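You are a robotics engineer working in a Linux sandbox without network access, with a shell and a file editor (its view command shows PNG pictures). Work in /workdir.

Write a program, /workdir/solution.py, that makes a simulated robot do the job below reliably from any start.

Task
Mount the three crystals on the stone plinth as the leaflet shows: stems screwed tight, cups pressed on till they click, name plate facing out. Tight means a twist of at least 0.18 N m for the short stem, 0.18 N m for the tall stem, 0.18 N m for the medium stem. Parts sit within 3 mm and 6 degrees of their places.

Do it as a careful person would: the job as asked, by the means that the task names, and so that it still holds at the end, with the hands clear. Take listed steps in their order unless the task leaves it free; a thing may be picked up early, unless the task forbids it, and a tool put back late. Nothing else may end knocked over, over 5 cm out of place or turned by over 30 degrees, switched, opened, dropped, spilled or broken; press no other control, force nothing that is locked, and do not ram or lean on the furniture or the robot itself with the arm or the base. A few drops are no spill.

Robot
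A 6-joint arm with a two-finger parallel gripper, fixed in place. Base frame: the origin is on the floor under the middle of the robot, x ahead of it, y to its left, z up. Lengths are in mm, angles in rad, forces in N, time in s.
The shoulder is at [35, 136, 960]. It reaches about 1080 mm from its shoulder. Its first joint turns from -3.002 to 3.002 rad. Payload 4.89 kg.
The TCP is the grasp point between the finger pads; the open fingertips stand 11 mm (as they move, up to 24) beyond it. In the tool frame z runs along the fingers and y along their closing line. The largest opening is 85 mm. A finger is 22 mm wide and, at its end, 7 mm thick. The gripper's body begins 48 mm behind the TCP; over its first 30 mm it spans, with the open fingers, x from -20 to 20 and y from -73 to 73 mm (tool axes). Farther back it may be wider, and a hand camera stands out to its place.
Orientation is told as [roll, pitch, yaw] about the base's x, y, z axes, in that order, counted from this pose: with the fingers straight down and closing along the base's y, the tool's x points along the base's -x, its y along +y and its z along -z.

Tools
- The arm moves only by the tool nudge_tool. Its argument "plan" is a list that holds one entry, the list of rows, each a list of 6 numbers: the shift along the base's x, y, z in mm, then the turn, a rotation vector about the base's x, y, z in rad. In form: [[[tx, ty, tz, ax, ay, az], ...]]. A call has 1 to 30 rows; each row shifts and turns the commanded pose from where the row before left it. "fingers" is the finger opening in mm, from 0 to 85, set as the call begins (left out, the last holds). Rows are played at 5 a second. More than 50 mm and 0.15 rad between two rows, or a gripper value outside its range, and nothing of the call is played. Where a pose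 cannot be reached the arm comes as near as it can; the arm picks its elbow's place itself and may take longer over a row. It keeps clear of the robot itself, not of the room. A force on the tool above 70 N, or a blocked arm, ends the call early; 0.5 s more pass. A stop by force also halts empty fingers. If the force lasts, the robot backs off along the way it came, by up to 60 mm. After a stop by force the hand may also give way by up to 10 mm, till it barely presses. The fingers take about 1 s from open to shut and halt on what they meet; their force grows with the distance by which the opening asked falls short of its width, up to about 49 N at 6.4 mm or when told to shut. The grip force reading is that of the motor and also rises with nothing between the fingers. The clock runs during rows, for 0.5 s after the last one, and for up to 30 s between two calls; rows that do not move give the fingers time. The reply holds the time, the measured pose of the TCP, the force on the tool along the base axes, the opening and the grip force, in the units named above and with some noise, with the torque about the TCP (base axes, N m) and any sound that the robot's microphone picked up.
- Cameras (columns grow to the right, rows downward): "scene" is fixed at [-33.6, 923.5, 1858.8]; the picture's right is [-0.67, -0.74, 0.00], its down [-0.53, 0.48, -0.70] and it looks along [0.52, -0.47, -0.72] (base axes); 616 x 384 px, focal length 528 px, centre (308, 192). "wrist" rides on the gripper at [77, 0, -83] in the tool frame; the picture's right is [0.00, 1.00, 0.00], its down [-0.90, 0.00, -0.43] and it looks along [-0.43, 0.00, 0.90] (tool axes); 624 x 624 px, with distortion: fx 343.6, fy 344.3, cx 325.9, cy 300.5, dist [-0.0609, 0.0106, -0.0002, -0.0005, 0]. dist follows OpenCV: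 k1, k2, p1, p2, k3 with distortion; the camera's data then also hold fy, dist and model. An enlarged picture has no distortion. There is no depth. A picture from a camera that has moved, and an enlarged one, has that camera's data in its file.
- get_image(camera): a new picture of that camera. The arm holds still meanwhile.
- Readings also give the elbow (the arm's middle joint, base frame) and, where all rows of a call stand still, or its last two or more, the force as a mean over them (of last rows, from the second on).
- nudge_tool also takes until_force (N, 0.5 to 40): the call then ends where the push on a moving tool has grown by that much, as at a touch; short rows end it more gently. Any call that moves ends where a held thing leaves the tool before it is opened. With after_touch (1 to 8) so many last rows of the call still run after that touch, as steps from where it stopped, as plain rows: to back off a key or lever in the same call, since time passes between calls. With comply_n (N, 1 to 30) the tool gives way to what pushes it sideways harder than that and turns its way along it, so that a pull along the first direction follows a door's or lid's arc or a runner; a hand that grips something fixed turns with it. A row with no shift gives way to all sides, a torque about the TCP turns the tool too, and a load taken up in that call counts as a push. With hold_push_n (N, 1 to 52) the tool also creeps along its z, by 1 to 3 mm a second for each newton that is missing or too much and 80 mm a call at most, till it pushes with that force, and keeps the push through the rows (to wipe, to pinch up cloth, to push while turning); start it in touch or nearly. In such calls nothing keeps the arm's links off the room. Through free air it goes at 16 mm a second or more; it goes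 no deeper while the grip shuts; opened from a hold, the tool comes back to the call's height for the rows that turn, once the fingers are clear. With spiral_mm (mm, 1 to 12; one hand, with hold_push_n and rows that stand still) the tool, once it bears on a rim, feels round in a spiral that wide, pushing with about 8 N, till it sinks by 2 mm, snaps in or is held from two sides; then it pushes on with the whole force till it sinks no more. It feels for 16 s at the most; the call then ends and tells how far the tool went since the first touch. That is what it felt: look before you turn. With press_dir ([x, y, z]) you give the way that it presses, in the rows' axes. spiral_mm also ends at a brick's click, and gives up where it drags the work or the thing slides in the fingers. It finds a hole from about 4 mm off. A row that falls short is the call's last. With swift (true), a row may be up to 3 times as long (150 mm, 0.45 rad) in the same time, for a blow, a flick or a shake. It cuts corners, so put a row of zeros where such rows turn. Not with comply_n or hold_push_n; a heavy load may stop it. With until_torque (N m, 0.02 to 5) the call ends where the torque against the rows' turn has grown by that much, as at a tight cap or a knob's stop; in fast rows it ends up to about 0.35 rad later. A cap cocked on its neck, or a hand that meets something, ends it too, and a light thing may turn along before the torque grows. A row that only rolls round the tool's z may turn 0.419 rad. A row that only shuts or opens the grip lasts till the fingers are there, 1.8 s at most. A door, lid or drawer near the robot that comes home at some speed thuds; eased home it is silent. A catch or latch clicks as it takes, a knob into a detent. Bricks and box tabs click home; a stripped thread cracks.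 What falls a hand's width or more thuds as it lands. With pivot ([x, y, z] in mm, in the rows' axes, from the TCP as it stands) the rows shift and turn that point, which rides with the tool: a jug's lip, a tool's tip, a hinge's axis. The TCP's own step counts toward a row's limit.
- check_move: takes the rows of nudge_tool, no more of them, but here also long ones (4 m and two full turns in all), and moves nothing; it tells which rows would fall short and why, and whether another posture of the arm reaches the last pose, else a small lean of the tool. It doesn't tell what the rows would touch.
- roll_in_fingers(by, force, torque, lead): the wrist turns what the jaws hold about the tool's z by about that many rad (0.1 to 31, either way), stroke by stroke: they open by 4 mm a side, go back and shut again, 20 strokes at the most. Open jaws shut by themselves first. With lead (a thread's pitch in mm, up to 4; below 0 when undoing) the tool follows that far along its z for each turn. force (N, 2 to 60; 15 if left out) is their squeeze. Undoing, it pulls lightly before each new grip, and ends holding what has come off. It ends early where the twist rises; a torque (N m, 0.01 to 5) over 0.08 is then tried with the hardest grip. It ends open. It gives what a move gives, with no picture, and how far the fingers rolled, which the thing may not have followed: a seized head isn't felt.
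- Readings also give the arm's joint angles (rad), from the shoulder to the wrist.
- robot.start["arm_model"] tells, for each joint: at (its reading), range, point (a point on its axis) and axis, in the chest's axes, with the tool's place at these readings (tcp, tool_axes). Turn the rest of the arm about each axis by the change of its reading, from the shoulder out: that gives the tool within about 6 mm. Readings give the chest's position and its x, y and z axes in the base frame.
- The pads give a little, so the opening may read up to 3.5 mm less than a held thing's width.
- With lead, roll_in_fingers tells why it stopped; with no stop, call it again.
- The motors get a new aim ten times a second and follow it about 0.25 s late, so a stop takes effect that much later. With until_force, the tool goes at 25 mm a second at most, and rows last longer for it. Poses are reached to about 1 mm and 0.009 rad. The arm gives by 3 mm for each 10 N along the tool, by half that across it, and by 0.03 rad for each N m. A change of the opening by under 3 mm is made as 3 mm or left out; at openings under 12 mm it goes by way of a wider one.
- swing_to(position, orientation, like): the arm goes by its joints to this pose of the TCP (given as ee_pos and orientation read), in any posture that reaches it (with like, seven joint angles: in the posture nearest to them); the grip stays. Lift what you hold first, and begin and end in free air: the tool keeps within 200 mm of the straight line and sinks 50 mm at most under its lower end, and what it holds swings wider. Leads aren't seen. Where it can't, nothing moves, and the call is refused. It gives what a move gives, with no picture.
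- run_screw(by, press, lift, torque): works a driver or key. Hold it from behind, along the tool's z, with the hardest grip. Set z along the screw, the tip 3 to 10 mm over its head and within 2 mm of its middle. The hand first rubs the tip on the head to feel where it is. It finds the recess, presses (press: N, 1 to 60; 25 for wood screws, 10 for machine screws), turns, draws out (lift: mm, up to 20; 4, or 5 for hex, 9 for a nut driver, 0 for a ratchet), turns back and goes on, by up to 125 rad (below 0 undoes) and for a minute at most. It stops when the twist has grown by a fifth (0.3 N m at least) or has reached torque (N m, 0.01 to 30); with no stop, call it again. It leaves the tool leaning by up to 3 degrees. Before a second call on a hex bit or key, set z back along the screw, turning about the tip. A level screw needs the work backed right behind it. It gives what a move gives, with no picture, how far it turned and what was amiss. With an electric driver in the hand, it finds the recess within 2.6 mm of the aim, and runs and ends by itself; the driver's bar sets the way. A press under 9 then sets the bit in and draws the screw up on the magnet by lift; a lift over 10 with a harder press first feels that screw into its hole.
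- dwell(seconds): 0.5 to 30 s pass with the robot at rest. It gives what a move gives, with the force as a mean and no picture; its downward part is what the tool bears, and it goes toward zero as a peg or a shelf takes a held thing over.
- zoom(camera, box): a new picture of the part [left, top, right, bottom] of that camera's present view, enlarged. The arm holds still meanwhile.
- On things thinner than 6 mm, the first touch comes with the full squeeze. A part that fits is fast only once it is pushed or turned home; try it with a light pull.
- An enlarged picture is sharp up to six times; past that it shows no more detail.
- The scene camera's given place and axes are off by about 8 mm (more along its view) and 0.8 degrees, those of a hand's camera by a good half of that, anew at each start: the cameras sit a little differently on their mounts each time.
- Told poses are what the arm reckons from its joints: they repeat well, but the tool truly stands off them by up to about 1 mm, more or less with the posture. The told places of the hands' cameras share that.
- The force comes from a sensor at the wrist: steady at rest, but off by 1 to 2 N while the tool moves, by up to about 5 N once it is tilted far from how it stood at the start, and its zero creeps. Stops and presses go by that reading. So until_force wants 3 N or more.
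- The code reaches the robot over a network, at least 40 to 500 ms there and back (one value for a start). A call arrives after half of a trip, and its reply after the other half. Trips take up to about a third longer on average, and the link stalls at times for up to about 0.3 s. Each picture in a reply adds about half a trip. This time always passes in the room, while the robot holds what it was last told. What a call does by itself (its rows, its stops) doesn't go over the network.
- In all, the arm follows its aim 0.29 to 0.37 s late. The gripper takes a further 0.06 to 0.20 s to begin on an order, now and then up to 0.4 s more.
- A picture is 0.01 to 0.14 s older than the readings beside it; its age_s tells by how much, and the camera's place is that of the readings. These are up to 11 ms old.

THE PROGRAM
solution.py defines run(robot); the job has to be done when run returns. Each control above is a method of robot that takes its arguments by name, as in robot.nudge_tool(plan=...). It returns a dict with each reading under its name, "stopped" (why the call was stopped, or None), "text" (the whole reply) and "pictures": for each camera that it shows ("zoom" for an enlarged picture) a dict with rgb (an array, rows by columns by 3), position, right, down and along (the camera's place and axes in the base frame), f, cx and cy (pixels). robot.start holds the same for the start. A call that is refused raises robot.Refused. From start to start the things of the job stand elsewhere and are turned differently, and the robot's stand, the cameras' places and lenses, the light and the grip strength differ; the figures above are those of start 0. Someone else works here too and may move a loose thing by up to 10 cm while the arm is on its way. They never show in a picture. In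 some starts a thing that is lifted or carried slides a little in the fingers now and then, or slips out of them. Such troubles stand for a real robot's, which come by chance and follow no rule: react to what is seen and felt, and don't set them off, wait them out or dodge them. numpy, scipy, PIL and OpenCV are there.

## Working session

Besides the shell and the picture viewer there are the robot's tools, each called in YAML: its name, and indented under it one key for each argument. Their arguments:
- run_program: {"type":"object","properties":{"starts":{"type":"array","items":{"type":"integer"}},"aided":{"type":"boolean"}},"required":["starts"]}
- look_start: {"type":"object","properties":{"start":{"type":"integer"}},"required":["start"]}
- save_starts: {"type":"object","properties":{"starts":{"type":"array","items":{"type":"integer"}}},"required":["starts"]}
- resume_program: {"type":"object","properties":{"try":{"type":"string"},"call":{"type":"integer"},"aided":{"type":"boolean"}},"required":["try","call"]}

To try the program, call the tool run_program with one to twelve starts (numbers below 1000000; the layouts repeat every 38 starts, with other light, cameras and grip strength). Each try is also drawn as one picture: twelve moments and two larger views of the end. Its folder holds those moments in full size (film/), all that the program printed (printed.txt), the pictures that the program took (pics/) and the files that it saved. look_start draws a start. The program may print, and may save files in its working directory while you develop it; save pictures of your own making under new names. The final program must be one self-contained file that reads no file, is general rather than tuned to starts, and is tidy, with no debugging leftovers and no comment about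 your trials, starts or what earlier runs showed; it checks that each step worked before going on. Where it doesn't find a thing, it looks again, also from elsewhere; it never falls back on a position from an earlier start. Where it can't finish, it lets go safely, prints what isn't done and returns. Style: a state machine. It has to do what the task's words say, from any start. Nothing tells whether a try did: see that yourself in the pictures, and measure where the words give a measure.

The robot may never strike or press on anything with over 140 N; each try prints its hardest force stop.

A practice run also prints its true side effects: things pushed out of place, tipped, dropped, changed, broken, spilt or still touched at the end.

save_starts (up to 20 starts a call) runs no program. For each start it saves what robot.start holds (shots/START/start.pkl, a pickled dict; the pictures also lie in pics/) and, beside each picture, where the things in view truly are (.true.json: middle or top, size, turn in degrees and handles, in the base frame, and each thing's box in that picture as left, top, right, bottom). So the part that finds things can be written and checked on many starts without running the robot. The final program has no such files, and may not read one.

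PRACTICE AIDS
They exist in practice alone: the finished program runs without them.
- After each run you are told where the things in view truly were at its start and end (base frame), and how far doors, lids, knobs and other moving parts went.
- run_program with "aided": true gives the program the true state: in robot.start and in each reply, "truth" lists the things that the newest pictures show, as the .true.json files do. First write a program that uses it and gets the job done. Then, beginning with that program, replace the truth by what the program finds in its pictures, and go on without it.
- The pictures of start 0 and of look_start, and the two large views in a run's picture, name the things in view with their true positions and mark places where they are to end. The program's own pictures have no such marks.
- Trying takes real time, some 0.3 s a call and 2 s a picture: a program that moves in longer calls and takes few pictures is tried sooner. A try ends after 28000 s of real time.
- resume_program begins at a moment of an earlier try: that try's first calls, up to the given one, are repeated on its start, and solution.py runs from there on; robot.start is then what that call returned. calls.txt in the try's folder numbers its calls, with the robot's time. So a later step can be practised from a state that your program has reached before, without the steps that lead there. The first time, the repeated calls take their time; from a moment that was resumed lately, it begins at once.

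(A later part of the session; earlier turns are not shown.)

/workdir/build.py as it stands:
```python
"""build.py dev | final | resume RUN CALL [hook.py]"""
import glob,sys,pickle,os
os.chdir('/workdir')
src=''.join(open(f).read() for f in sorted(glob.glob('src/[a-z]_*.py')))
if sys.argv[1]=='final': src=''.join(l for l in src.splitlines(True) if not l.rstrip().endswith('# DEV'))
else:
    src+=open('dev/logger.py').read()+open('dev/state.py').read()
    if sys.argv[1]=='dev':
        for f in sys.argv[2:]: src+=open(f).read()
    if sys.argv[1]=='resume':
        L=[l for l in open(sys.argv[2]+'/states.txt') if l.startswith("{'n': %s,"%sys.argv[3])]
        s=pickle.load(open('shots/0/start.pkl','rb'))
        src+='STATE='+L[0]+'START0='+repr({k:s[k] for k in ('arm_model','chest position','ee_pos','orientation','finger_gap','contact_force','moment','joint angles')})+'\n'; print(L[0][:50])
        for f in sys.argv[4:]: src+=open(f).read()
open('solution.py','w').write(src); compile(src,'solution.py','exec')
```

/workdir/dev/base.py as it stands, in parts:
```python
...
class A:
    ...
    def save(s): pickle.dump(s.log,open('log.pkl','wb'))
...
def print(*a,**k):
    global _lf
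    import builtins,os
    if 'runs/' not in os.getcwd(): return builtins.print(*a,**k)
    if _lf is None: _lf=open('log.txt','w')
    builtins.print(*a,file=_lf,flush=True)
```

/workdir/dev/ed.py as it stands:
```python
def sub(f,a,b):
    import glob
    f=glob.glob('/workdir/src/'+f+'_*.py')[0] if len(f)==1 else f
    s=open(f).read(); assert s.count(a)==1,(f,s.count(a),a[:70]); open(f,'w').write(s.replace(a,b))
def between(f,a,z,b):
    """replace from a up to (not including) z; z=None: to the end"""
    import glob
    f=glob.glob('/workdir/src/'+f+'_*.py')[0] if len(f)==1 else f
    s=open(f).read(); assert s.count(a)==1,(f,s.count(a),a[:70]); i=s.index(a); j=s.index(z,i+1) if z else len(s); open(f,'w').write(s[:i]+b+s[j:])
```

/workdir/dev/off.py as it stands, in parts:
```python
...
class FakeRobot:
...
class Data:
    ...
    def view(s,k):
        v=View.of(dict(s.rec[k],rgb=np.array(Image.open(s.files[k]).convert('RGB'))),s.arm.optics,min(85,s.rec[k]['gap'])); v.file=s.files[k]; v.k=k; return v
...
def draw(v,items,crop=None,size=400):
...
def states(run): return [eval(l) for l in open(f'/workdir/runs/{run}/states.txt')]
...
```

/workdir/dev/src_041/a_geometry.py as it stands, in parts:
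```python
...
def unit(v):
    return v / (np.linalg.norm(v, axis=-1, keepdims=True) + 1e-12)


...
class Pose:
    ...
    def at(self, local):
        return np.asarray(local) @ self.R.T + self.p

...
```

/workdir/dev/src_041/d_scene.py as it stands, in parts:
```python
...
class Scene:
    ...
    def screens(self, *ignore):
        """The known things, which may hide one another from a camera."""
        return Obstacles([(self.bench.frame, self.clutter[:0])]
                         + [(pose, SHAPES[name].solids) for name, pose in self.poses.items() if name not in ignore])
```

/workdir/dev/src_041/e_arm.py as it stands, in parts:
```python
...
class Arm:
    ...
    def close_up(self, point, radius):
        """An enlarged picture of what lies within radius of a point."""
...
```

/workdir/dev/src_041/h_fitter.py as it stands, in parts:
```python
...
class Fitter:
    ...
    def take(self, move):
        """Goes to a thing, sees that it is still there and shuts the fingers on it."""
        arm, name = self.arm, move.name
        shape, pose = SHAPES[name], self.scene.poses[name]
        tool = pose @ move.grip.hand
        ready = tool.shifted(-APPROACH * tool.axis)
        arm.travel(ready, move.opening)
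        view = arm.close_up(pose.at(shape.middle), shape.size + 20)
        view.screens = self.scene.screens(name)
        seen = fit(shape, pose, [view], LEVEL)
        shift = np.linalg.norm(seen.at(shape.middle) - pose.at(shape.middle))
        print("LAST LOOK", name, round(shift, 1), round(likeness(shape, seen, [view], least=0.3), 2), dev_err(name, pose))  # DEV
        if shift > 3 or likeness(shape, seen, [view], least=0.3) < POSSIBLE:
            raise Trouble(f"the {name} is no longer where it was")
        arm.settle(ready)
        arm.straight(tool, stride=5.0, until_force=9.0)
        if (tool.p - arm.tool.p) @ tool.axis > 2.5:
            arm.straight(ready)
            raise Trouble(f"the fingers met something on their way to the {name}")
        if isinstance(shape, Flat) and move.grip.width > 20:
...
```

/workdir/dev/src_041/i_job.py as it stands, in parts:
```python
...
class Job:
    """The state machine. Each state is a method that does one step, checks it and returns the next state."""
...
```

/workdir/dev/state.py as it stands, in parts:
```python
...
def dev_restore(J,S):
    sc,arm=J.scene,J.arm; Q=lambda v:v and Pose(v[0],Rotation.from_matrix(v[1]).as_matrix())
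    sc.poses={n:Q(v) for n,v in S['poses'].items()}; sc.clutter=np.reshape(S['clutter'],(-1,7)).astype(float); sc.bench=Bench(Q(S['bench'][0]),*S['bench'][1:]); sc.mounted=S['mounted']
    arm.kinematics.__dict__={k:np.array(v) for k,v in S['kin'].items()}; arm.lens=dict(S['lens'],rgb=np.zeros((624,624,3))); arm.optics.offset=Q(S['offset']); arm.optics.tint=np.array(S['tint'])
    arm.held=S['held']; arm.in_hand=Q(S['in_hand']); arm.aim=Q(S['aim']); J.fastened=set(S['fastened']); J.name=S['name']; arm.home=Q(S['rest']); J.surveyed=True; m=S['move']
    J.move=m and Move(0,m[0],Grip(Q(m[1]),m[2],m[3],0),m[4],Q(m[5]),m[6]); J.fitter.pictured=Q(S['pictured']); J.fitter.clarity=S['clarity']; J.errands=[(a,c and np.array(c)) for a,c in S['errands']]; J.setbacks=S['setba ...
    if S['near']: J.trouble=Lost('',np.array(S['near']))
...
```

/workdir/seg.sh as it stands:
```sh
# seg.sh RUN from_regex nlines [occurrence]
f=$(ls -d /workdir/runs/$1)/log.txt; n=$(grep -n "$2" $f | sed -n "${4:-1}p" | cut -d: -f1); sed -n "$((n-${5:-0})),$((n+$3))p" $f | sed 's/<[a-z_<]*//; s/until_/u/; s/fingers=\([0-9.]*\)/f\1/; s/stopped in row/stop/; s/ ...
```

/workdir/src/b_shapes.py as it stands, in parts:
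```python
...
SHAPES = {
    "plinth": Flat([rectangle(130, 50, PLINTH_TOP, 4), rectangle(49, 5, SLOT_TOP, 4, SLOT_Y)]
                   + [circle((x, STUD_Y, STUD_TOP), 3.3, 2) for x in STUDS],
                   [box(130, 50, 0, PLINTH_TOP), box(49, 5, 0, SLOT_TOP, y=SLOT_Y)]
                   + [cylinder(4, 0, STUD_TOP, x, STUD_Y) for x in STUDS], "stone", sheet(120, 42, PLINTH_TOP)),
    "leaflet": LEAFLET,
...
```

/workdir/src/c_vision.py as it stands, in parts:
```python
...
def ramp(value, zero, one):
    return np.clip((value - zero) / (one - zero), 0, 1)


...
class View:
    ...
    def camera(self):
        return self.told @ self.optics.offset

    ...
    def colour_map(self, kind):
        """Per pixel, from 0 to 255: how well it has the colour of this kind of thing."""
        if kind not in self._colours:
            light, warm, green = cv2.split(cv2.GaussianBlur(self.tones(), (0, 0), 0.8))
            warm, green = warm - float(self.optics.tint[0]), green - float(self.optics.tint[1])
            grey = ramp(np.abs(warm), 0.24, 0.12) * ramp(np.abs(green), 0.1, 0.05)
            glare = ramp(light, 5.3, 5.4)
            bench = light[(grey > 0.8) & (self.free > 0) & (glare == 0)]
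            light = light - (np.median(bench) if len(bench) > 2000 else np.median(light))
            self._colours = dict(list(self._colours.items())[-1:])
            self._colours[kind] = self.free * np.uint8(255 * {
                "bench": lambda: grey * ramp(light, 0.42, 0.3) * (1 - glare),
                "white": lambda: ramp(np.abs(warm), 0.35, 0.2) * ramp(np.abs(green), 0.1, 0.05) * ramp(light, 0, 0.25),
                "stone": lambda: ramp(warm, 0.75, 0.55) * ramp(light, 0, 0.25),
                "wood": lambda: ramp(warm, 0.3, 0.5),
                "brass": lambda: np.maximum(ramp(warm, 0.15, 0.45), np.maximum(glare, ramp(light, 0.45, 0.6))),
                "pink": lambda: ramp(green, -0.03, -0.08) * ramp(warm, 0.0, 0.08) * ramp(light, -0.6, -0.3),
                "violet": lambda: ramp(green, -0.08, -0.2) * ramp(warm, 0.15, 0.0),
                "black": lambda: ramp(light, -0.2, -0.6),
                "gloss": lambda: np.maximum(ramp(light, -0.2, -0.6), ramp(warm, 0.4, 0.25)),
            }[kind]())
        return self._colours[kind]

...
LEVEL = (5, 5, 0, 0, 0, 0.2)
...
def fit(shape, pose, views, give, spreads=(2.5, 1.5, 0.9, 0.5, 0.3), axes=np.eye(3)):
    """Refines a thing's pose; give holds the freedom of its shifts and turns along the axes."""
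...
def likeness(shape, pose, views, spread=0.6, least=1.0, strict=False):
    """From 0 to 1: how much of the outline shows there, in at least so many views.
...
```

View /tmp/m.png

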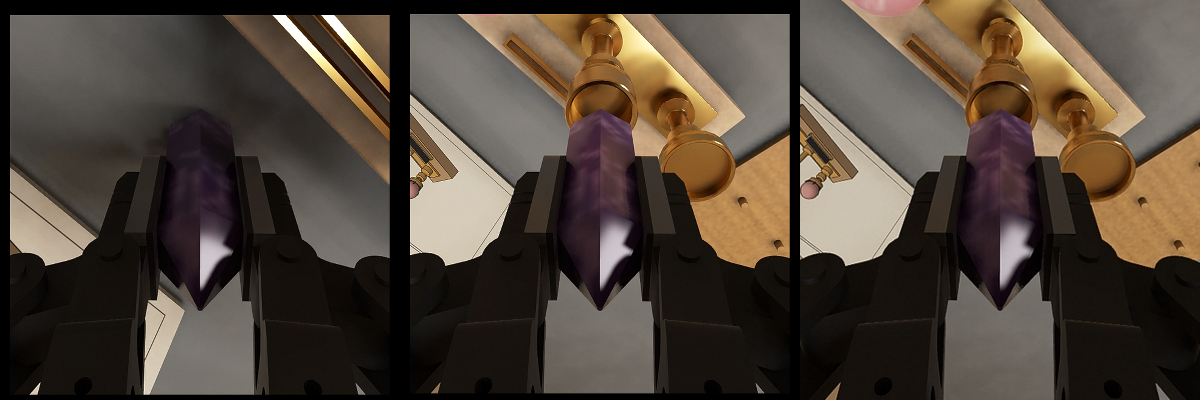

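```bash
cd /workdir && cat > /tmp/e.py <<'EOF'
exec(open('/workdir/dev/ed.py').read())
sub('c','''ramp(green, -0.08, -0.2) * ramp(warm, 0.15, 0.0)''','''ramp(green, -0.08, -0.2) * ramp(warm + green, 0.06, -0.08)''')
EOF
python /tmp/e.py; F='^INSPECT\|^LAST\|^HOLD\|^Setback\|^MOVE\|^PARTS\|^RIVALS\|^LOWER\|^FELT\|^Mounted\|^PLINTH'; grep "$F" runs/042_start55/log.txt | cut -c1-170 | sed -n 1,70p; echo; grep "$F" runs/042_start58/log.txt | cut -c1-170 | tail -14;  for s in 38 57 60; do grep "$F" runs/042_start$s/log.txt | grep -B2 'slid in' | cut -c1-170; done
```

```text
PARTS {'shor': 0.3, 'tall': 0.5, 'medi': 0.49, 'claw': 0.47, 'deep': 0.55, 'wide': 0.56, 'rose': 0.87, 'amet': 0.62, 'sele': 0.59}
INSPECT step plate 0.54 [ 0.1 -0.4 -1.1] err[-1.1,-0.1,-0.8] tilt 0/0 yaw-179.8
MOVE step plate True w 44 slant 0 open 60 merit 11.8 [772.  59. 774.] 1.0
LAST LOOK step plate 1.2 0.74 err[-1.1,-0.1,-0.8] tilt 0/0 yaw-179.8
HOLD step plate stay 0.53 0.8 slid 0.71 1.7 held: err[-0.7,-0.1,-1.8] tilt 0/0 yaw-179.8 seen: err[0.3,-0.8,-1.4] tilt 0/0 yaw-179.8
Setback: the step plate left the fingers.
PARTS {'shor': 0.34}
INSPECT step plate 0.54 [ 0.   0.1 -1. ] err[-1.5,0.2,-0.7] tilt 0/0 yaw+179.8
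MOVE step plate True w 44 slant 0 open 60 merit 11.7 [772.  59. 774.] 1.0
LAST LOOK step plate 0.8 0.63 err[-1.5,0.2,-0.7] tilt 0/0 yaw+179.8
HOLD step plate stay 0.69 0.6 slid 0.74 1.8 held: err[-0.2,0.2,-1.7] tilt 0/0 yaw+179.8 seen: err[-0.2,-0.1,-1.3] tilt 0/0 yaw+179.8
HOLD step plate stay 0.74 0.7 slid 0.75 1.3 held: err[-0.5,-0.2,-1.2] tilt 0/0 yaw+179.8 seen: err[-0.8,-0.8,-1.3] tilt 0/0 yaw+179.8
PLINTH 0.78 1.9 err[-1.7,-0.0,0.3] tilt 0/0 yaw-0.3
LOWERED step plate 1.2
INSPECT step plate 0.7 [-0.6 -0.7 -1.3] err[-1.5,-0.2,-1.0] tilt 0/0 yaw+179.8
Mounted: step plate.
RIVALS [0.64, 0.27, 0.64, 0.27]
INSPECT short stem 0.64 [ 0.6 -0.4 -1.4] err[-0.9,-1.5,-0.8] tilt 95/95
MOVE short stem False w 25 slant 53 open 31 merit 4.5 [697. 459. 740.] 1.0
LAST LOOK short stem 1.9 0.8 err[-0.9,-1.5,-0.8] tilt 95/95
HOLD short stem stay 0.6 0.5 slid 0.72 1.7 held: err[0.2,-1.5,-0.8] tilt 95/95 seen: err[0.3,-1.5,-0.6] tilt 94/95
HOLD short stem stay 0.67 0.3 slid 0.71 0.8 held: err[1.5,-1.1,-1.7] tilt 1/2 seen: err[1.5,-0.6,-1.8] tilt 0/2
LOWERED short stem 2.4
INSPECT short stem 0.62 [-1.9  1.6  1.4] err[-0.2,-0.8,-0.4] tilt 0/0
MOVE short stem True w 25 slant 0 open 41 merit 22.1 [786. 138. 779.] 1.0
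LAST LOOK short stem 0.5 0.74 err[-0.2,-0.8,-0.4] tilt 0/0
HOLD short stem stay 0.58 0.4 slid 0.75 2.6 held: err[-0.1,-0.7,-0.4] tilt 0/0 seen: err[0.2,-0.6,-0.4] tilt 0/0
HOLD short stem stay 0.59 0.4 slid 0.62 2.3 held: err[-1.2,-0.9,-0.4] tilt 0/0 seen: err[-0.6,-0.8,-0.5] tilt 0/0
PLINTH 0.86 0.4 err[-1.7,-0.0,0.3] tilt 0/0 yaw-0.3
LOWERED short stem 5.0
INSPECT short stem 0.66 [-0.4 -0.1  0.3] err[-1.1,-0.9,0.1] tilt 0/0
Mounted: short stem.
RIVALS [0.64, 0.41, 0.64, 0.41]
INSPECT tall stem 0.64 [ 1.  -0.5 -1.7] err[-1.3,-1.3,-0.9] tilt 92/91
MOVE tall stem False w 14 slant 53 open 20 merit 5.9 [856. -10. 740.] 1.0
LAST LOOK tall stem 0.9 0.76 err[-1.3,-1.3,-0.9] tilt 92/91
HOLD tall stem stay 0.6 1.3 slid 0.76 2.4 held: err[0.1,-1.4,-0.8] tilt 92/91 seen: err[-0.2,-2.2,-1.2] tilt 91/91
HOLD tall stem stay 0.62 0.7 slid 0.78 7.6 held: err[-0.9,-3.9,0.2] tilt 0/3 seen: err[-0.6,-3.0,-0.9] tilt 0/3
LOWERED tall stem 5.4
INSPECT tall stem 0.64 [-1.6  0.3 -1.1] err[-1.9,-1.3,-0.4] tilt 0/0
MOVE tall stem True w 25 slant 0 open 41 merit 20.2 [772.  59. 779.] 1.0
LAST LOOK tall stem 0.3 0.68 err[-1.9,-1.3,-0.4] tilt 0/0
HOLD tall stem stay 0.65 0.8 slid 0.69 2.8 held: err[-0.7,-1.5,-0.4] tilt 0/0 seen: err[-0.9,-1.2,-1.1] tilt 0/0
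HOLD tall stem stay 0.63 1.0 slid 0.65 2.7 held: err[-0.9,-0.5,0.6] tilt 0/1 seen: err[-1.0,-0.2,-1.0] tilt 0/1
PLINTH 0.86 0.6 err[-0.7,-0.0,0.3] tilt 0/0 yaw-0.3
LOWERED tall stem 5.4
INSPECT tall stem 0.56 [ 0.2 -0.1  0.4] err[-0.7,-0.6,0.7] tilt 0/0
Mounted: tall stem.
RIVALS [0.61, 0.31, 0.61, 0.31]
INSPECT medium stem 0.61 [ 0.3 -0.1 -0.8] err[-0.8,-0.4,0.3] tilt 92/92
MOVE medium stem False w 14 slant 45 open 30 merit 11.3 [856. -28. 740.] 1.0
LAST LOOK medium stem 5.1 0.38 err[-0.8,-0.4,0.3] tilt 92/92
Setback: the medium stem is no longer where it was.
RIVALS [0.57, 0.33, 0.58, 0.32]
INSPECT medium stem 0.58 [ 0.   0.2 -0. ] err[-0.8,-0.2,0.5] tilt 92/92
MOVE medium stem False w 25 slant 53 open 41 merit 11.1 [856. -28. 740.] 1.0
LAST LOOK medium stem 5.2 0.43 err[-0.8,-0.2,0.5] tilt 92/92
Setback: the medium stem is no longer where it was.
RIVALS [0.56, 0.32, 0.56, 0.31]
INSPECT medium stem 0.56 [-0.5  0.4 -1.3] err[-1.3,0.2,-0.6] tilt 92/92
MOVE medium stem False w 14 slant 45 open 30 merit 7.4 [856. -28. 740.] 1.0
LAST LOOK medium stem 3.8 0.46 err[-1.3,0.2,-0.6] tilt 92/92
Setback: the medium stem is no longer where it was.
RIVALS [0.57, 0.34, 0.57, 0.35]
INSPECT medium stem 0.57 [-0.1 -0.1  0.9] err[-1.4,0.1,0.1] tilt 92/92
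MOVE medium stem False w 25 slant 53 open 41 merit 6.9 [856. -28. 740.] 1.0
LAST LOOK medium stem 4.1 0.46 err[-1.4,0.1,0.1] tilt 92/92
Setback: the medium stem is no longer where it was.
RIVALS [0.57, 0.32, 0.57, 0.56]
INSPECT medium stem 0.57 [ 0.5 -0.2  0.8] err[-0.9,-0.2,0.5] tilt 93/92

MOVE name plate True w 3 slant 7 open 19 merit 5.8 [727. 184. 774.] 1.0
LAST LOOK name plate 0.4 0.86 err[0.2,-1.2,-0.4] tilt 0/0 yaw-0.2
PLINTH 0.76 0.5 err[0.4,-1.3,0.3] tilt 0/0 yaw-0.3
LOWERED name plate -0.2
INSPECT name plate 0.82 [ 1.3  1.5 -2.6] err[1.9,0.1,-2.9] tilt 0/0 yaw-0.2
INSPECT plinth 0.74 [-0.  -0.3  0.4] err[0.4,-1.6,0.7] tilt 0/0 yaw-0.3
MOVE name plate True w 3 slant 7 open 19 merit 2.6 [726. 183. 774.] 1.0
LAST LOOK name plate 4.5 0.64 err[1.9,0.1,-2.9] tilt 0/0 yaw-0.2
Setback: the name plate is no longer where it was.
INSPECT name plate 0.88 [-1.8 -1.3  3.1] err[0.0,-1.3,0.2] tilt 0/0 yaw-0.3
Mounted: name plate.
INSPECT rose quartz ball 0.85 [-0.1  0.4 -0.4] err[0.2,-1.6,0.7] tilt 0/0
INSPECT amethyst point 0.8 [-0.5  0.5 -0.4] err[-0.3,-1.3,0.8] tilt 0/0
INSPECT selenite tower 0.62 [-0.4  0.3 -0.3] err[-0.2,-1.8,0.1] tilt 0/0
HOLD amethyst point stay 0.75 0.4 slid 0.76 0.5 held: err[0.2,-0.8,0.5] tilt 0/0 seen: err[0.1,-0.9,0.3] tilt 0/0
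HOLD amethyst point stay 0.13 0.8 slid 0.71 13.6 held: err[-0.6,0.8,13.1] tilt 0/1 seen: err[-0.3,-0.0,-0.3] tilt 1/1
Setback: the amethyst point slid in the fingers.
LAST LOOK medium stem 0.3 0.77 err[1.4,-0.6,0.2] tilt 0/0
HOLD medium stem stay 0.76 0.4 slid 0.77 1.7 held: err[0.6,-0.5,0.2] tilt 0/0 seen: err[0.6,-0.6,-0.2] tilt 0/0
Setback: the medium stem slid in the fingers.
HOLD tall stem stay 0.56 1.1 slid 0.6 1.6 held: err[-0.8,-1.8,-0.2] tilt 91/91 seen: err[-0.5,-1.6,-1.1] tilt 91/91
HOLD tall stem stay 0.34 1.6 slid 0.57 10.9 held: err[-3.1,2.6,0.8] tilt 0/6 seen: err[0.8,-2.4,-0.6] tilt 7/6
Setback: the tall stem slid in the fingers.
```

```bash
cd /workdir && cat src/e_arm.py | sed -n 13,135p; ./seg.sh 042_start57 'medium stem slid' 8 1 4;  F='^INSPECT\|^LAST\|^HOLD\|^Setback\|^MOVE\|^PARTS\|^LOWER\|^FELT\|^Mounted\|^PLINTH'; grep "$F" runs/042_start55/log.txt | cut -c1-170 | sed -n 64,72p; cat > /tmp/v.py <<'EOF'
exec(open('/workdir/dev/off.py').read())
D=Data('/workdir/runs/042_start55'); n='medium stem'; sh=SHAPES[n]; ims=[]
for S in states('042_start55'):
  if S['state']=='grasp' and S['name']==n and len(ims)<3:
    J=Job(FakeRobot(55)); dev_restore(J,S); D.arm.optics=J.arm.optics; k=[k for k,r in enumerate(D.rec) if r['n']>S['n']][0]
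    v=D.view(k); p=J.scene.poses[n]; v.screens=J.scene.screens(n)
    for g,sp in ((LEVEL,(2.5, 1.5, 0.9, 0.5, 0.3)),(LEVEL,(1.2,0.8,0.5,0.3)),(LEVEL,(0.8,0.5,0.3))):
        q=fit(sh,p,[v],g,sp); print(k,(q.at(sh.middle)-p.at(sh.middle)).round(1),likeness(sh,q,[v],least=0.3))
    ims.append(draw(v,[(n,p)],(p.at(sh.middle),60),420))
Image.fromarray(np.hstack(ims)).save('/tmp/m.png')
EOF
OMP_NUM_THREADS=1 timeout 500 python /tmp/v.py
```

```text
class Arm:
    """The robot's controls, with the commanded pose tracked and paths kept clear of the scene."""

    def __init__(self, robot, scene):
        self.robot, self.scene = robot, scene
        self.kinematics = Kinematics(robot.start)
        self.lens = robot.start["pictures"]["wrist"]
        self.optics = Optics()
        self.held = None
        self.in_hand = None
        self.heard = ""
        self._read(robot.start)
        self.home = self.aim = self.tool

    def _read(self, reply):
        self.tool = Pose(reply["ee_pos"], Rotation.from_euler("xyz", reply["orientation"]).as_matrix() @ FINGERS_DOWN)
        self.gap = float(np.clip(reply["finger_gap"], 0, 85))
        self.force = np.array(reply.get("mean force") or reply["contact_force"])
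        self.moment = np.array(reply["moment"])
        self.joints = np.delete(reply["joint angles"], 2)

    def call(self, control, **arguments):
        try:
            reply = getattr(self.robot, control)(**arguments)
        except self.robot.Refused as refusal:
            self.aim = self.tool
            raise Trouble(f"{control} was refused: {refusal}") from refusal
        self.heard += " ".join(row for row in reply["text"].splitlines() if row.startswith("heard"))
        if "ee_pos" in reply:
            self._read(reply)
            if reply["stopped"] or "hold_push_n" in arguments:
                self.aim = self.tool
            if self.held and ("left the tool" in (reply["stopped"] or "") or self.gap < EMPTY):
                self._slipped()
            if "blocked" in (reply["stopped"] or ""):
                raise Trouble("the arm met something")
        return reply

    def _slipped(self):
        """Shuts the fingers to feel whether a thing that slipped is gone or has only slid."""
        name, self.held = self.held, None
        self.fingers(0, 3)
        if self.gap >= EMPTY:
            self.held = name
            raise Trouble(f"the {name} slid in the fingers")
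        del self.scene.poses[name]
        raise Lost(f"the {name} left the fingers", self.tool.p)

    def play(self, poses, rest=0, **options):
        """Runs through the poses and rests some rows. Tells why it stopped early, or None."""
        poses = list(poses)
        poses += [poses[-1] if poses else self.aim] * rest
        for first in range(0, len(poses), 30):
            rows = []
            for pose in poses[first:first + 30]:
                shift = np.round(pose.p - self.aim.p, 1)  # rows count in steps of 0.1 mm and 0.01 degrees
                spin = np.radians(np.round(np.degrees(turn_vector(pose.R @ self.aim.R.T)), 2))
                rows.append([*shift.tolist(), *spin.tolist()])
                self.aim = Pose(self.aim.p + shift, turn(spin) @ self.aim.R)
            stopped = self.call("nudge_tool", plan=[rows], **options)["stopped"]
            if stopped:
                return stopped
        return None

    def straight(self, goal, stride=20.0, swing=0.1, **options):
        return self.play(steps_between(self.aim, goal, stride, swing), **options)

    def fingers(self, opening, rest=1):
        self.play([], rest, fingers=float(np.clip(opening, 0, 85)))

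    def settle(self, goal, point=(0, 0, 20)):
        """In free air, trims the aim until a point of the tool frame is where the goal has it."""
        for _ in range(3):
            spin = turn_vector(goal.R @ self.tool.R.T)
            spin = 0.7 * spin * (np.linalg.norm(spin) > 0.008)
            shift = goal.at(point) - Pose(self.tool.p, turn(spin) @ self.tool.R).at(point)
            if not spin.any() and np.linalg.norm(shift * [1, 1, 0.5]) < 0.65:
                break
            if np.linalg.norm(shift) > 15:
                raise Trouble("the arm did not get where it was sent")
            self.play([Pose(self.aim.p + 0.7 * shift, turn(spin) @ self.aim.R)], rest=1)
        self.aim = goal

    def wrist(self, pose=None):
        """The wrist's angles at a pose, or as they are now."""
        q = self.kinematics.joints(pose) if pose else self.joints
        if q is None:
            raise Trouble("a pose is out of reach")
        return self.kinematics.wrist_angles(q)

    def load(self):
        """Balls in the tool frame for the held thing, if any."""
        return moved_balls(self.in_hand, skin_balls(SHAPES[self.held])) if self.held else None

    def bodies(self, tool, gap, load=None, spare=1.0):
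        """Balls for the fingers, the hand, the arm and a load (tool frame); None if out of easy reach."""
        q = self.kinematics.easy_joints(tool, spare)
        if q is None:
            return None
        hand = moved_balls(tool, hand_balls(gap))
        fine = hand[:, 3] < 6
        return [hand[fine], hand[~fine], self.kinematics.link_balls(q)] + ([] if load is None else [moved_balls(tool, load)])

    def room(self, obstacles, tool, gap, load=None, spare=1.0, enough=40.0):
        bodies = self.bodies(tool, gap, load, spare)
        return -np.inf if bodies is None else obstacles.gap(*bodies, enough=enough)

    def _within_reach(self, point, wrist):
        inward = -unit((point - self.kinematics.base) * [1, 1, 0])
        for back in range(0, 300, 8):
            pose = self.kinematics.posed(point + back * inward, wrist)
            if self.kinematics.easy_joints(pose, 0.5) is not None:
                break
        return pose

    def route(self, goal, gap):
        """The lowest clear way to the goal: up, across and down. If need be it bends toward the arm's home."""
        first, last, load = self.wrist(), self.wrist(goal), self.load()
        stride, swing, margin = (25, 0.1, 12) if self.held else (42, 0.12, 25)
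        obstacles = {wanted: self.scene.obstacles((self.held,), leeway=wanted + 2) for wanted in (margin, margin / 3)}

        def room(pose, wanted=margin / 3):
            return self.room(obstacles[wanted], pose, gap, load, 0.2, wanted)
#398 pic96 picture_hold
HOLD medium stem stay 0.76 0.4 slid 0.77 1.7 held: err[0.6,-0.5,0.2] tilt 0/0 seen: err[0.6,-0.6,-0.2] tilt 0/0
#399 lift 5 uforce=16.0| [663.3,302.1,835.0] [0.000,-0.004,-1.035] F[-0.5,-0.8,3.6] M[0.02,0.15,0.00] g7.6/49 stop 5: the held thing left the tool
#400 fingers 3 f0.0| [663.3,302.1,835.0] [0.000,-0.002,-1.035] F[-0.8,-0.5,3.8] M[-0.04,0.16,-0.01] g7.6/49 
Setback: the medium stem slid in the fingers.
== recover medium stem (call 400, cpu 111, real 934)
#401 pic97 picture_hold
HOLD medium stem stay 0.11 0.7 slid 0.53 21.6 held: err[1.1,-0.5,25.7] tilt 0/0 seen: err[2.5,-3.3,17.6] tilt 24/0
#402 pic98 picture_hold
HOLD medium stem stay 0.07 0.2 slid 0.68 27.8 held: err[1.1,-0.5,25.7] tilt 0/0 seen: err[1.7,-1.7,-2.4] tilt 1/0
== carry medium stem (call 402, cpu 113, real 937)
#403 travel 8 | [661.7,303.2,856.6] [0.002,-0.003,-0.529] F[0.7,0.2,-1.9] M[-0.03,0.11,0.00] g7.6/49 
#404 pic99 picture_hold
MOVE medium stem False w 14 slant 45 open 24 merit 6.8 [856. -28. 740.] 1.0
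LAST LOOK medium stem 2.0 0.61 err[-0.9,-0.2,0.5] tilt 93/92
HOLD medium stem stay 0.51 0.8 slid 0.75 4.7 held: err[-0.9,-1.3,1.4] tilt 93/92 seen: err[0.7,-1.7,-1.7] tilt 91/92
HOLD medium stem stay 0.57 2.0 slid 0.77 4.7 held: err[-1.9,-4.1,1.4] tilt 0/1 seen: err[0.3,-1.1,-1.3] tilt 1/1
Setback: the medium stem slid in the fingers.
HOLD medium stem stay 0.76 0.1 slid 0.76 0.2 held: err[0.7,-1.5,-1.3] tilt 1/1 seen: err[0.2,-1.1,-1.2] tilt 1/1
HOLD medium stem stay 0.77 0.2 slid 0.78 0.3 held: err[0.5,-1.4,-0.6] tilt 1/1 seen: err[-0.0,-1.0,-0.4] tilt 1/1
LOWERED medium stem 3.3
INSPECT medium stem 0.72 [-2.3  0.2  1. ] err[-1.7,-0.2,-0.4] tilt 0/0
105 [-4.9  1.3 -0. ] 0.3828038699109873
105 [-4.9  1.3 -0. ] 0.3839697538380241
105 [-4.7  1.4 -0. ] 0.38391675344189313
109 [-5.1  1.2 -0. ] 0.4272346428683798
109 [-5.1  1.2 -0. ] 0.4325255008083681
109 [-4.8  1.1 -0. ] 0.431793736024705
113 [-3.7  0.7  0. ] 0.4581825058045391
113 [-3.7  0.7  0. ] 0.4572486547918053
113 [-3.4  0.6  0. ] 0.4555055399258263
```

View /tmp/m.png

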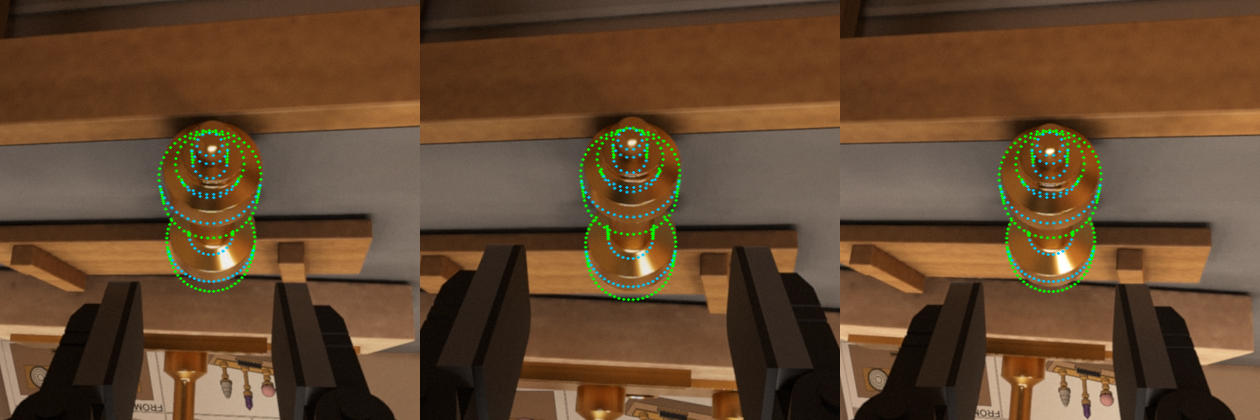

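```bash
cd /workdir && cat > /tmp/e.py <<'EOF'
exec(open('/workdir/dev/ed.py').read())
sub('h','''        view = arm.close_up(pose.at(shape.middle), shape.size + 20)
''','''        middle = pose.at(shape.middle)
        view = arm.close_up(middle, shape.size + 20)
''')
sub('h','''        shift = np.linalg.norm(seen.at(shape.middle) - pose.at(shape.middle))
''','''        shift = np.linalg.norm(np.cross(seen.at(shape.middle) - middle, unit(middle - view.camera.p)))
''')
EOF
python /tmp/e.py; python build.py dev; rm -rf runs/041*/pics runs/040*/pics
```

```text
(no output)
```

run_program:
  starts: [61,62,63,64,65,66,67,68,69,70]
  aided: true

```text
start 61: the program ran to its end; ended at 2134 s after 947 calls; force stops 0; side effects: none; picture: runs/044_start61/film.png
truly, at the start (base frame, mm): stone plinth middle [794.0, -84.0, 764.0], turned 90.0 degrees; step plate middle [579.0, -76.0, 761.0], turned -70.0 degrees; name plate middle [825.0, -366.0, 765.0], turned -81.0 degrees; rose quartz ball middle [545.0, -245.0, 764.0], turned 29.0 degrees; amethyst point middle [809.0, -258.0, 751.0], turned 26.0 degrees; selenite tower middle [573.0, -322.0, 774.0], turned -29.0 degrees; short stem middle [850.0, 233.0, 753.0], turned -45.0 degrees; claw cup middle [602.0, 141.0, 767.0], turned -113.0 degrees; tall stem middle [680.0, -76.0, 753.0], turned -94.0 degrees; deep cup middle [753.0, 264.0, 756.0], turned 90.0 degrees; medium stem middle [641.0, 315.0, 753.0], turned -167.0 degrees; wide cup middle [687.0, 24.0, 750.0], turned -79.0 degrees; plate rest middle [579.0, -76.0, 749.0], turned -70.0 degrees; peg board middle [661.0, 148.0, 749.0], turned -90.0 degrees
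truly, at the end (base frame, mm): stone plinth middle [794.0, -83.0, 764.0], turned 90.0 degrees; step plate middle [781.0, -83.0, 776.0], turned -91.0 degrees; name plate middle [830.0, -84.0, 789.0], turned 89.0 degrees; rose quartz ball middle [779.0, -163.0, 864.0], turned 44.0 degrees; amethyst point middle [780.0, -83.0, 931.0], turned 30.0 degrees; selenite tower middle [781.0, -4.0, 897.0], turned 3.0 degrees; short stem middle [779.0, -163.0, 806.0], turned 98.0 degrees; claw cup middle [779.0, -163.0, 841.0], turned -150.0 degrees; tall stem middle [780.0, -83.0, 833.0], turned 124.0 degrees; deep cup middle [780.0, -83.0, 895.0], turned 64.0 degrees; medium stem middle [781.0, -3.0, 818.0], turned 138.0 degrees; wide cup middle [781.0, -3.0, 860.0], turned -107.0 degrees; plate rest middle [579.0, -76.0, 749.0], turned -70.0 degrees; peg board middle [661.0, 148.0, 749.0], turned -90.0 degrees

start 62: the program ran to its end; ended at 1819 s after 810 calls; force stops 0; side effects: none; picture: runs/044_start62/film.png
truly, at the start (base frame, mm): stone plinth middle [764.0, 228.0, 764.0], turned -92.0 degrees; step plate middle [648.0, 182.0, 761.0], turned -81.0 degrees; name plate middle [793.0, -35.0, 765.0], turned -84.0 degrees; rose quartz ball middle [711.0, -109.0, 774.0], turned 55.0 degrees; amethyst point middle [529.0, 74.0, 778.0], turned 30.0 degrees; selenite tower middle [524.0, -99.0, 774.0], turned -117.0 degrees; short stem middle [661.0, 393.0, 753.0], turned -96.0 degrees; claw cup middle [713.0, 645.0, 757.0], turned 17.0 degrees; tall stem middle [579.0, 495.0, 754.0], turned -166.0 degrees; deep cup middle [883.0, 263.0, 756.0], turned -70.0 degrees; medium stem middle [593.0, 406.0, 753.0], turned -110.0 degrees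; wide cup middle [734.0, 444.0, 760.0], turned 165.0 degrees; crystal board middle [718.0, -42.0, 749.0], turned -84.0 degrees
truly, at the end (base frame, mm): stone plinth middle [765.0, 228.0, 764.0], turned -92.0 degrees; step plate middle [779.0, 228.0, 776.0], turned -92.0 degrees; name plate middle [729.0, 229.0, 789.0], turned -92.0 degrees; rose quartz ball middle [782.0, 307.0, 864.0], turned 98.0 degrees; amethyst point middle [779.0, 227.0, 931.0], turned 43.0 degrees; selenite tower middle [775.0, 147.0, 897.0], turned -89.0 degrees; short stem middle [782.0, 307.0, 806.0], turned 37.0 degrees; tall stem middle [779.0, 227.0, 833.0], turned 79.0 degrees; deep cup middle [779.0, 227.0, 895.0], turned -76.0 degrees; medium stem middle [775.0, 147.0, 818.0], turned -117.0 degrees; wide cup middle [775.0, 147.0, 860.0], turned 131.0 degrees; crystal board middle [718.0, -42.0, 749.0], turned -84.0 degrees

start 63: the program ran to its end; ended at 1641 s after 682 calls; force stops 0; side effects: none; picture: runs/044_start63/film.png
truly, at the start (base frame, mm): stone plinth middle [728.0, -305.0, 764.0], turned -109.0 degrees; step plate middle [575.0, -363.0, 761.0], turned -84.0 degrees; name plate middle [713.0, -604.0, 765.0], turned -78.0 degrees; rose quartz ball middle [468.0, -362.0, 764.0], turned 70.0 degrees; amethyst point middle [493.0, -256.0, 778.0], turned -43.0 degrees; selenite tower middle [819.0, -514.0, 774.0], turned -61.0 degrees; short stem middle [589.0, -196.0, 753.0], turned 164.0 degrees; claw cup middle [488.0, -63.0, 757.0], turned 96.0 degrees; tall stem middle [818.0, -127.0, 753.0], turned -132.0 degrees; deep cup middle [905.0, -65.0, 756.0], turned 87.0 degrees; medium stem middle [522.0, -148.0, 753.0],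 turned 170.0 degrees; wide cup middle [663.0, 76.0, 750.0], turned 124.0 degrees; plate rest middle [575.0, -363.0, 749.0], turned -84.0 degrees
truly, at the end (base frame, mm): stone plinth middle [728.0, -305.0, 764.0], turned -109.0 degrees; step plate middle [741.0, -310.0, 776.0], turned -109.0 degrees; name plate middle [694.0, -294.0, 789.0], turned -108.0 degrees; rose quartz ball middle [767.0, -234.0, 864.0], turned 97.0 degrees; amethyst point middle [741.0, -310.0, 931.0], turned -32.0 degrees; selenite tower middle [715.0, -386.0, 897.0], turned -57.0 degrees; short stem middle [767.0, -234.0, 806.0], turned 168.0 degrees; claw cup middle [767.0, -234.0, 841.0], turned 72.0 degrees; tall stem middle [741.0, -309.0, 833.0], turned 60.0 degrees; deep cup middle [741.0, -309.0, 895.0], turned 59.0 degrees; medium stem middle [716.0, -385.0, 818.0], turned 151.0 degrees; wide cup middle [716.0, -385.0, 860.0], turned 74.0 degrees; plate rest middle [575.0, -363.0, 749.0], turned -84.0 degrees

start 64: the program ran to its end; ended at 1516 s after 718 calls; force stops 0; side effects: none; picture: runs/044_start64/film.png
truly, at the start (base frame, mm): stone plinth middle [730.0, 203.0, 764.0], turned -69.0 degrees; step plate middle [583.0, 198.0, 761.0], turned -89.0 degrees; name plate middle [792.0, -39.0, 765.0], turned -89.0 degrees; rose quartz ball middle [492.0, 290.0, 764.0], turned 142.0 degrees; amethyst point middle [730.0, -86.0, 788.0], turned -17.0 degrees; selenite tower middle [559.0, 11.0, 774.0], turned -40.0 degrees; short stem middle [709.0, 379.0, 753.0], turned -82.0 degrees; claw cup middle [852.0, 526.0, 757.0], turned -9.0 degrees; tall stem middle [673.0, 620.0, 753.0], turned 12.0 degrees; deep cup middle [816.0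, 614.0, 756.0], turned -3.0 degrees; medium stem middle [849.0, 422.0, 753.0], turned -7.0 degrees; wide cup middle [513.0, 438.0, 750.0], turned -35.0 degrees; plate rest middle [583.0, 198.0, 749.0], turned -89.0 degrees; peg board middle [690.0, 485.0, 749.0], turned -90.0 degrees
truly, at the end (base frame, mm): stone plinth middle [730.0, 203.0, 764.0], turned -69.0 degrees; step plate middle [744.0, 208.0, 776.0], turned -69.0 degrees; name plate middle [696.0, 190.0, 789.0], turned -69.0 degrees; rose quartz ball middle [714.0, 283.0, 864.0], turned 134.0 degrees; amethyst point middle [743.0, 208.0, 931.0], turned 6.0 degrees; selenite tower middle [772.0, 133.0, 897.0], turned -29.0 degrees; short stem middle [714.0, 283.0, 806.0], turned -55.0 degrees; claw cup middle [714.0, 283.0, 841.0], turned -9.0 degrees; tall stem middle [743.0, 208.0, 833.0], turned 152.0 degrees; deep cup middle [743.0, 208.0, 895.0], turned -34.0 degrees; medium stem middle [772.0, 133.0, 818.0], turned -58.0 degrees; wide cup middle [772.0, 133.0, 860.0], turned -46.0 degrees; plate rest middle [583.0, 198.0, 749.0], turned -89.0 degrees; peg board middle [690.0, 485.0, 749.0], turned -90.0 degrees

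start 65: the program ran to its end; ended at 1745 s after 698 calls; force stops 0; side effects: none; picture: runs/044_start65/film.png
truly, at the start (base frame, mm): stone plinth middle [539.0, -469.0, 764.0], turned -148.0 degrees; step plate middle [417.0, -365.0, 761.0], turned -128.0 degrees; name plate middle [450.0, -711.0, 765.0], turned -128.0 degrees; rose quartz ball middle [256.0, -526.0, 764.0], turned 49.0 degrees; amethyst point middle [172.0, -706.0, 778.0], turned 91.0 degrees; selenite tower middle [353.0, -678.0, 784.0], turned -172.0 degrees; short stem middle [868.0, -307.0, 753.0], turned 38.0 degrees; claw cup middle [794.0, -214.0, 757.0], turned -87.0 degrees; tall stem middle [721.0, -134.0, 753.0], turned 95.0 degrees; deep cup middle [691.0, -366.0, 766.0], turned -29.0 degrees; medium stem middle [561.0, -250.0, 753.0], turned 126.0 degrees; wide cup middle [603.0, -177.0, 750.0], turned 169.0 degrees; blue lead middle [810.0, -46.0, 743.0]; peg board middle [689.0, -286.0, 749.0], turned -135.0 degrees; blue plug middle [850.0, -137.0, 746.0], turned -135.0 degrees
truly, at the end (base frame, mm): stone plinth middle [539.0, -469.0, 764.0], turned -148.0 degrees; step plate middle [546.0, -481.0, 776.0], turned -148.0 degrees; name plate middle [520.0, -439.0, 789.0], turned -148.0 degrees; rose quartz ball middle [614.0, -439.0, 864.0], turned 81.0 degrees; amethyst point middle [547.0, -481.0, 931.0], turned 137.0 degrees; selenite tower middle [479.0, -524.0, 897.0], turned -160.0 degrees; short stem middle [614.0, -439.0, 806.0], turned 63.0 degrees; claw cup middle [614.0, -439.0, 841.0], turned -87.0 degrees; tall stem middle [547.0, -481.0, 833.0], turned -93.0 degrees; deep cup middle [547.0, -481.0, 895.0], turned -51.0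 degrees; medium stem middle [479.0, -524.0, 818.0], turned 149.0 degrees; wide cup middle [479.0, -524.0, 860.0], turned 156.0 degrees; blue lead middle [810.0, -46.0, 743.0]; peg board middle [689.0, -286.0, 749.0], turned -135.0 degrees; blue plug middle [850.0, -137.0, 746.0], turned -135.0 degrees

start 66: the program ran to its end; ended at 1649 s after 847 calls; force stops 0; side effects: none; picture: runs/044_start66/film.png
truly, at the start (base frame, mm): stone plinth middle [664.0, -24.0, 764.0], turned -101.0 degrees; step plate middle [545.0, -45.0, 761.0], turned -90.0 degrees; name plate middle [750.0, -269.0, 765.0], turned -56.0 degrees; rose quartz ball middle [502.0, -412.0, 764.0], turned -50.0 degrees; amethyst point middle [524.0, -193.0, 778.0], turned -13.0 degrees; selenite tower middle [458.0, -102.0, 774.0], turned 121.0 degrees; short stem middle [503.0, 240.0, 753.0], turned 28.0 degrees; claw cup middle [453.0, 77.0, 757.0], turned -113.0 degrees; tall stem middle [886.0, 90.0, 753.0], turned -136.0 degrees; deep cup middle [874.0, 284.0, 756.0], turned -77.0 degrees; medium stem middle [671.0, 197.0, 763.0], turned -125.0 degrees; wide cup middle [836.0, 221.0, 750.0], turned 65.0 degrees; peg board middle [640.0, 235.0, 749.0], turned -90.0 degrees; plate rest middle [545.0, -45.0, 749.0], turned -90.0 degrees
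truly, at the end (base frame, mm): stone plinth middle [664.0, -24.0, 764.0], turned -101.0 degrees; step plate middle [678.0, -26.0, 776.0], turned -101.0 degrees; name plate middle [628.0, -17.0, 789.0], turned -101.0 degrees; rose quartz ball middle [693.0, 52.0, 864.0], turned -1.0 degrees; amethyst point middle [678.0, -26.0, 931.0], turned 4.0 degrees; selenite tower middle [663.0, -104.0, 897.0], turned 128.0 degrees; short stem middle [693.0, 52.0, 806.0], turned -155.0 degrees; claw cup middle [693.0, 52.0, 841.0], turned -101.0 degrees; tall stem middle [678.0, -26.0, 833.0], turned -171.0 degrees; deep cup middle [678.0, -26.0, 895.0], turned -100.0 degrees; medium stem middle [663.0, -105.0, 818.0], turned 80.0 degrees; wide cup middle [663.0, -105.0, 860.0], turned 13.0 degrees; peg board middle [640.0, 235.0, 749.0], turned -90.0 degrees; plate rest middle [545.0, -45.0, 749.0], turned -90.0 degrees

start 67: the program ran to its end; ended at 1859 s after 753 calls; force stops 0; side effects: none; picture: runs/044_start67/film.png
truly, at the start (base frame, mm): stone plinth middle [750.0, 252.0, 764.0], turned -62.0 degrees; step plate middle [593.0, 272.0, 761.0], turned -88.0 degrees; name plate middle [775.0, 12.0, 765.0], turned -88.0 degrees; rose quartz ball middle [848.0, -6.0, 764.0], turned -155.0 degrees; amethyst point middle [527.0, -4.0, 778.0], turned -66.0 degrees; selenite tower middle [547.0, 54.0, 774.0], turned -146.0 degrees; short stem middle [630.0, 560.0, 763.0], turned 66.0 degrees; claw cup middle [709.0, 455.0, 757.0], turned 141.0 degrees; tall stem middle [555.0, 520.0, 753.0], turned 30.0 degrees; deep cup middle [609.0, 433.0, 756.0], turned 111.0 degrees; medium stem middle [843.0, 555.0, 753.0], turned 67.0 degrees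; wide cup middle [763.0, 615.0, 760.0], turned -55.0 degrees; plate rest middle [593.0, 272.0, 749.0], turned -88.0 degrees; crystal board middle [700.0, 10.0, 749.0], turned -88.0 degrees
truly, at the end (base frame, mm): stone plinth middle [750.0, 252.0, 764.0], turned -62.0 degrees; step plate middle [762.0, 259.0, 776.0], turned -62.0 degrees; name plate middle [718.0, 235.0, 789.0], turned -62.0 degrees; rose quartz ball middle [724.0, 329.0, 864.0], turned -142.0 degrees; amethyst point middle [762.0, 259.0, 931.0], turned -2.0 degrees; selenite tower middle [800.0, 188.0, 897.0], turned -127.0 degrees; short stem middle [724.0, 329.0, 806.0], turned -29.0 degrees; claw cup middle [724.0, 329.0, 841.0], turned 148.0 degrees; tall stem middle [762.0, 258.0, 833.0], turned 177.0 degrees; deep cup middle [762.0, 258.0, 895.0], turned 99.0 degrees; medium stem middle [800.0, 188.0, 818.0], turned 9.0 degrees; wide cup middle [800.0, 188.0, 860.0], turned -84.0 degrees; plate rest middle [593.0, 272.0, 749.0], turned -88.0 degrees; crystal board middle [700.0, 10.0, 749.0], turned -88.0 degrees

start 68: the program ran to its end; ended at 1429 s after 716 calls; force stops 0; side effects: none; picture: runs/044_start68/film.png
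truly, at the start (base frame, mm): stone plinth middle [875.0, 31.0, 764.0], turned -76.0 degrees; step plate middle [689.0, -5.0, 761.0], turned -98.0 degrees; name plate middle [939.0, -238.0, 765.0], turned -92.0 degrees; rose quartz ball middle [649.0, -310.0, 764.0], turned 77.0 degrees; amethyst point middle [598.0, 32.0, 778.0], turned 92.0 degrees; selenite tower middle [701.0, -239.0, 758.0], turned -99.0 degrees; short stem middle [635.0, 152.0, 753.0], turned 88.0 degrees; claw cup middle [799.0, 423.0, 757.0], turned 52.0 degrees; tall stem middle [731.0, 187.0, 758.0], turned -61.0 degrees; deep cup middle [627.0, 259.0, 756.0], turned -59.0 degrees; medium stem middle [647.0, 336.0, 753.0], turned -102.0 degrees; wide cup middle [825.0, 279.0, 760.0], turned -123.0 degrees; blue lead middle [705.0, 540.0, 743.0]
truly, at the end (base frame, mm): stone plinth middle [875.0, 31.0, 764.0], turned -76.0 degrees; step plate middle [889.0, 34.0, 776.0], turned -76.0 degrees; name plate middle [840.0, 22.0, 789.0], turned -76.0 degrees; rose quartz ball middle [869.0, 112.0, 864.0], turned 106.0 degrees; amethyst point middle [889.0, 35.0, 931.0], turned 75.0 degrees; selenite tower middle [908.0, -43.0, 897.0], turned -178.0 degrees; short stem middle [869.0, 112.0, 806.0], turned 171.0 degrees; claw cup middle [869.0, 112.0, 841.0], turned -16.0 degrees; tall stem middle [889.0, 34.0, 833.0], turned 166.0 degrees; deep cup middle [889.0, 34.0, 895.0], turned -82.0 degrees; medium stem middle [908.0, -44.0, 818.0], turned -171.0 degrees; wide cup middle [908.0, -44.0, 860.0], turned -137.0 degrees; blue lead middle [705.0, 540.0, 743.0]

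start 69: the program ran to its end; ended at 1573 s after 711 calls; force stops 0; side effects: none; picture: runs/044_start69/film.png
truly, at the start (base frame, mm): stone plinth middle [861.0, -33.0, 764.0], turned 47.0 degrees; step plate middle [689.0, -32.0, 761.0], turned -90.0 degrees; name plate middle [869.0, -326.0, 765.0], turned -108.0 degrees; rose quartz ball middle [668.0, -384.0, 764.0], turned 25.0 degrees; amethyst point middle [716.0, -263.0, 788.0], turned 117.0 degrees; selenite tower middle [638.0, -217.0, 774.0], turned 102.0 degrees; short stem middle [624.0, 108.0, 753.0], turned 93.0 degrees; claw cup middle [631.0, 201.0, 757.0], turned -74.0 degrees; tall stem middle [947.0, 242.0, 759.0], turned -55.0 degrees; deep cup middle [620.0, -133.0, 756.0], turned 165.0 degrees; medium stem middle [954.0, 177.0, 753.0], turned 13.0 degrees; wide cup middle [833.0, 336.0, 750.0], turned -32.0 degrees
truly, at the end (base frame, mm): stone plinth middle [861.0, -33.0, 764.0], turned 47.0 degrees; step plate middle [851.0, -23.0, 776.0], turned -134.0 degrees; name plate middle [887.0, -58.0, 789.0], turned 47.0 degrees; rose quartz ball middle [796.0, -81.0, 864.0], turned 57.0 degrees; amethyst point middle [851.0, -24.0, 931.0], turned 122.0 degrees; selenite tower middle [906.0, 35.0, 897.0], turned 136.0 degrees; short stem middle [796.0, -81.0, 806.0], turned 153.0 degrees; claw cup middle [796.0, -81.0, 841.0], turned -148.0 degrees; tall stem middle [851.0, -23.0, 833.0], turned -50.0 degrees; deep cup middle [851.0, -23.0, 895.0], turned 177.0 degrees; medium stem middle [906.0, 35.0, 818.0], turned -142.0 degrees; wide cup middle [906.0, 35.0, 860.0], turned -52.0 degrees

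start 70: the program ran to its end; ended at 1525 s after 754 calls; force stops 0; side effects: none; picture: runs/044_start70/film.png
truly, at the start (base frame, mm): stone plinth middle [750.0, 191.0, 764.0], turned 85.0 degrees; step plate middle [562.0, 266.0, 761.0], turned -111.0 degrees; name plate middle [765.0, -25.0, 765.0], turned -90.0 degrees; rose quartz ball middle [614.0, -168.0, 764.0], turned -126.0 degrees; amethyst point middle [814.0, 19.0, 778.0], turned -92.0 degrees; selenite tower middle [643.0, 106.0, 774.0], turned 123.0 degrees; short stem middle [680.0, 417.0, 753.0], turned 60.0 degrees; claw cup middle [844.0, 522.0, 767.0], turned -70.0 degrees; tall stem middle [877.0, 375.0, 753.0], turned -152.0 degrees; deep cup middle [684.0, 381.0, 756.0], turned 158.0 degrees; medium stem middle [641.0, 602.0, 753.0], turned 161.0 degrees; wide cup middle [611.0, 487.0, 750.0], turned 80.0 degrees; crystal board middle [690.0, -25.0, 749.0], turned -90.0 degrees
truly, at the end (base frame, mm): stone plinth middle [750.0, 191.0, 764.0], turned 85.0 degrees; step plate middle [736.0, 192.0, 776.0], turned -95.0 degrees; name plate middle [786.0, 188.0, 789.0], turned 85.0 degrees; rose quartz ball middle [729.0, 112.0, 864.0], turned -101.0 degrees; amethyst point middle [736.0, 192.0, 931.0], turned -95.0 degrees; selenite tower middle [743.0, 272.0, 897.0], turned 125.0 degrees; short stem middle [729.0, 112.0, 806.0], turned -121.0 degrees; claw cup middle [729.0, 112.0, 841.0], turned -111.0 degrees; tall stem middle [736.0, 192.0, 833.0], turned -41.0 degrees; deep cup middle [736.0, 192.0, 895.0], turned 154.0 degrees; medium stem middle [743.0, 272.0, 818.0], turned 150.0 degrees; wide cup middle [743.0, 272.0, 860.0], turned 90.0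 degrees; crystal board middle [690.0, -25.0, 749.0], turned -90.0 degrees
```

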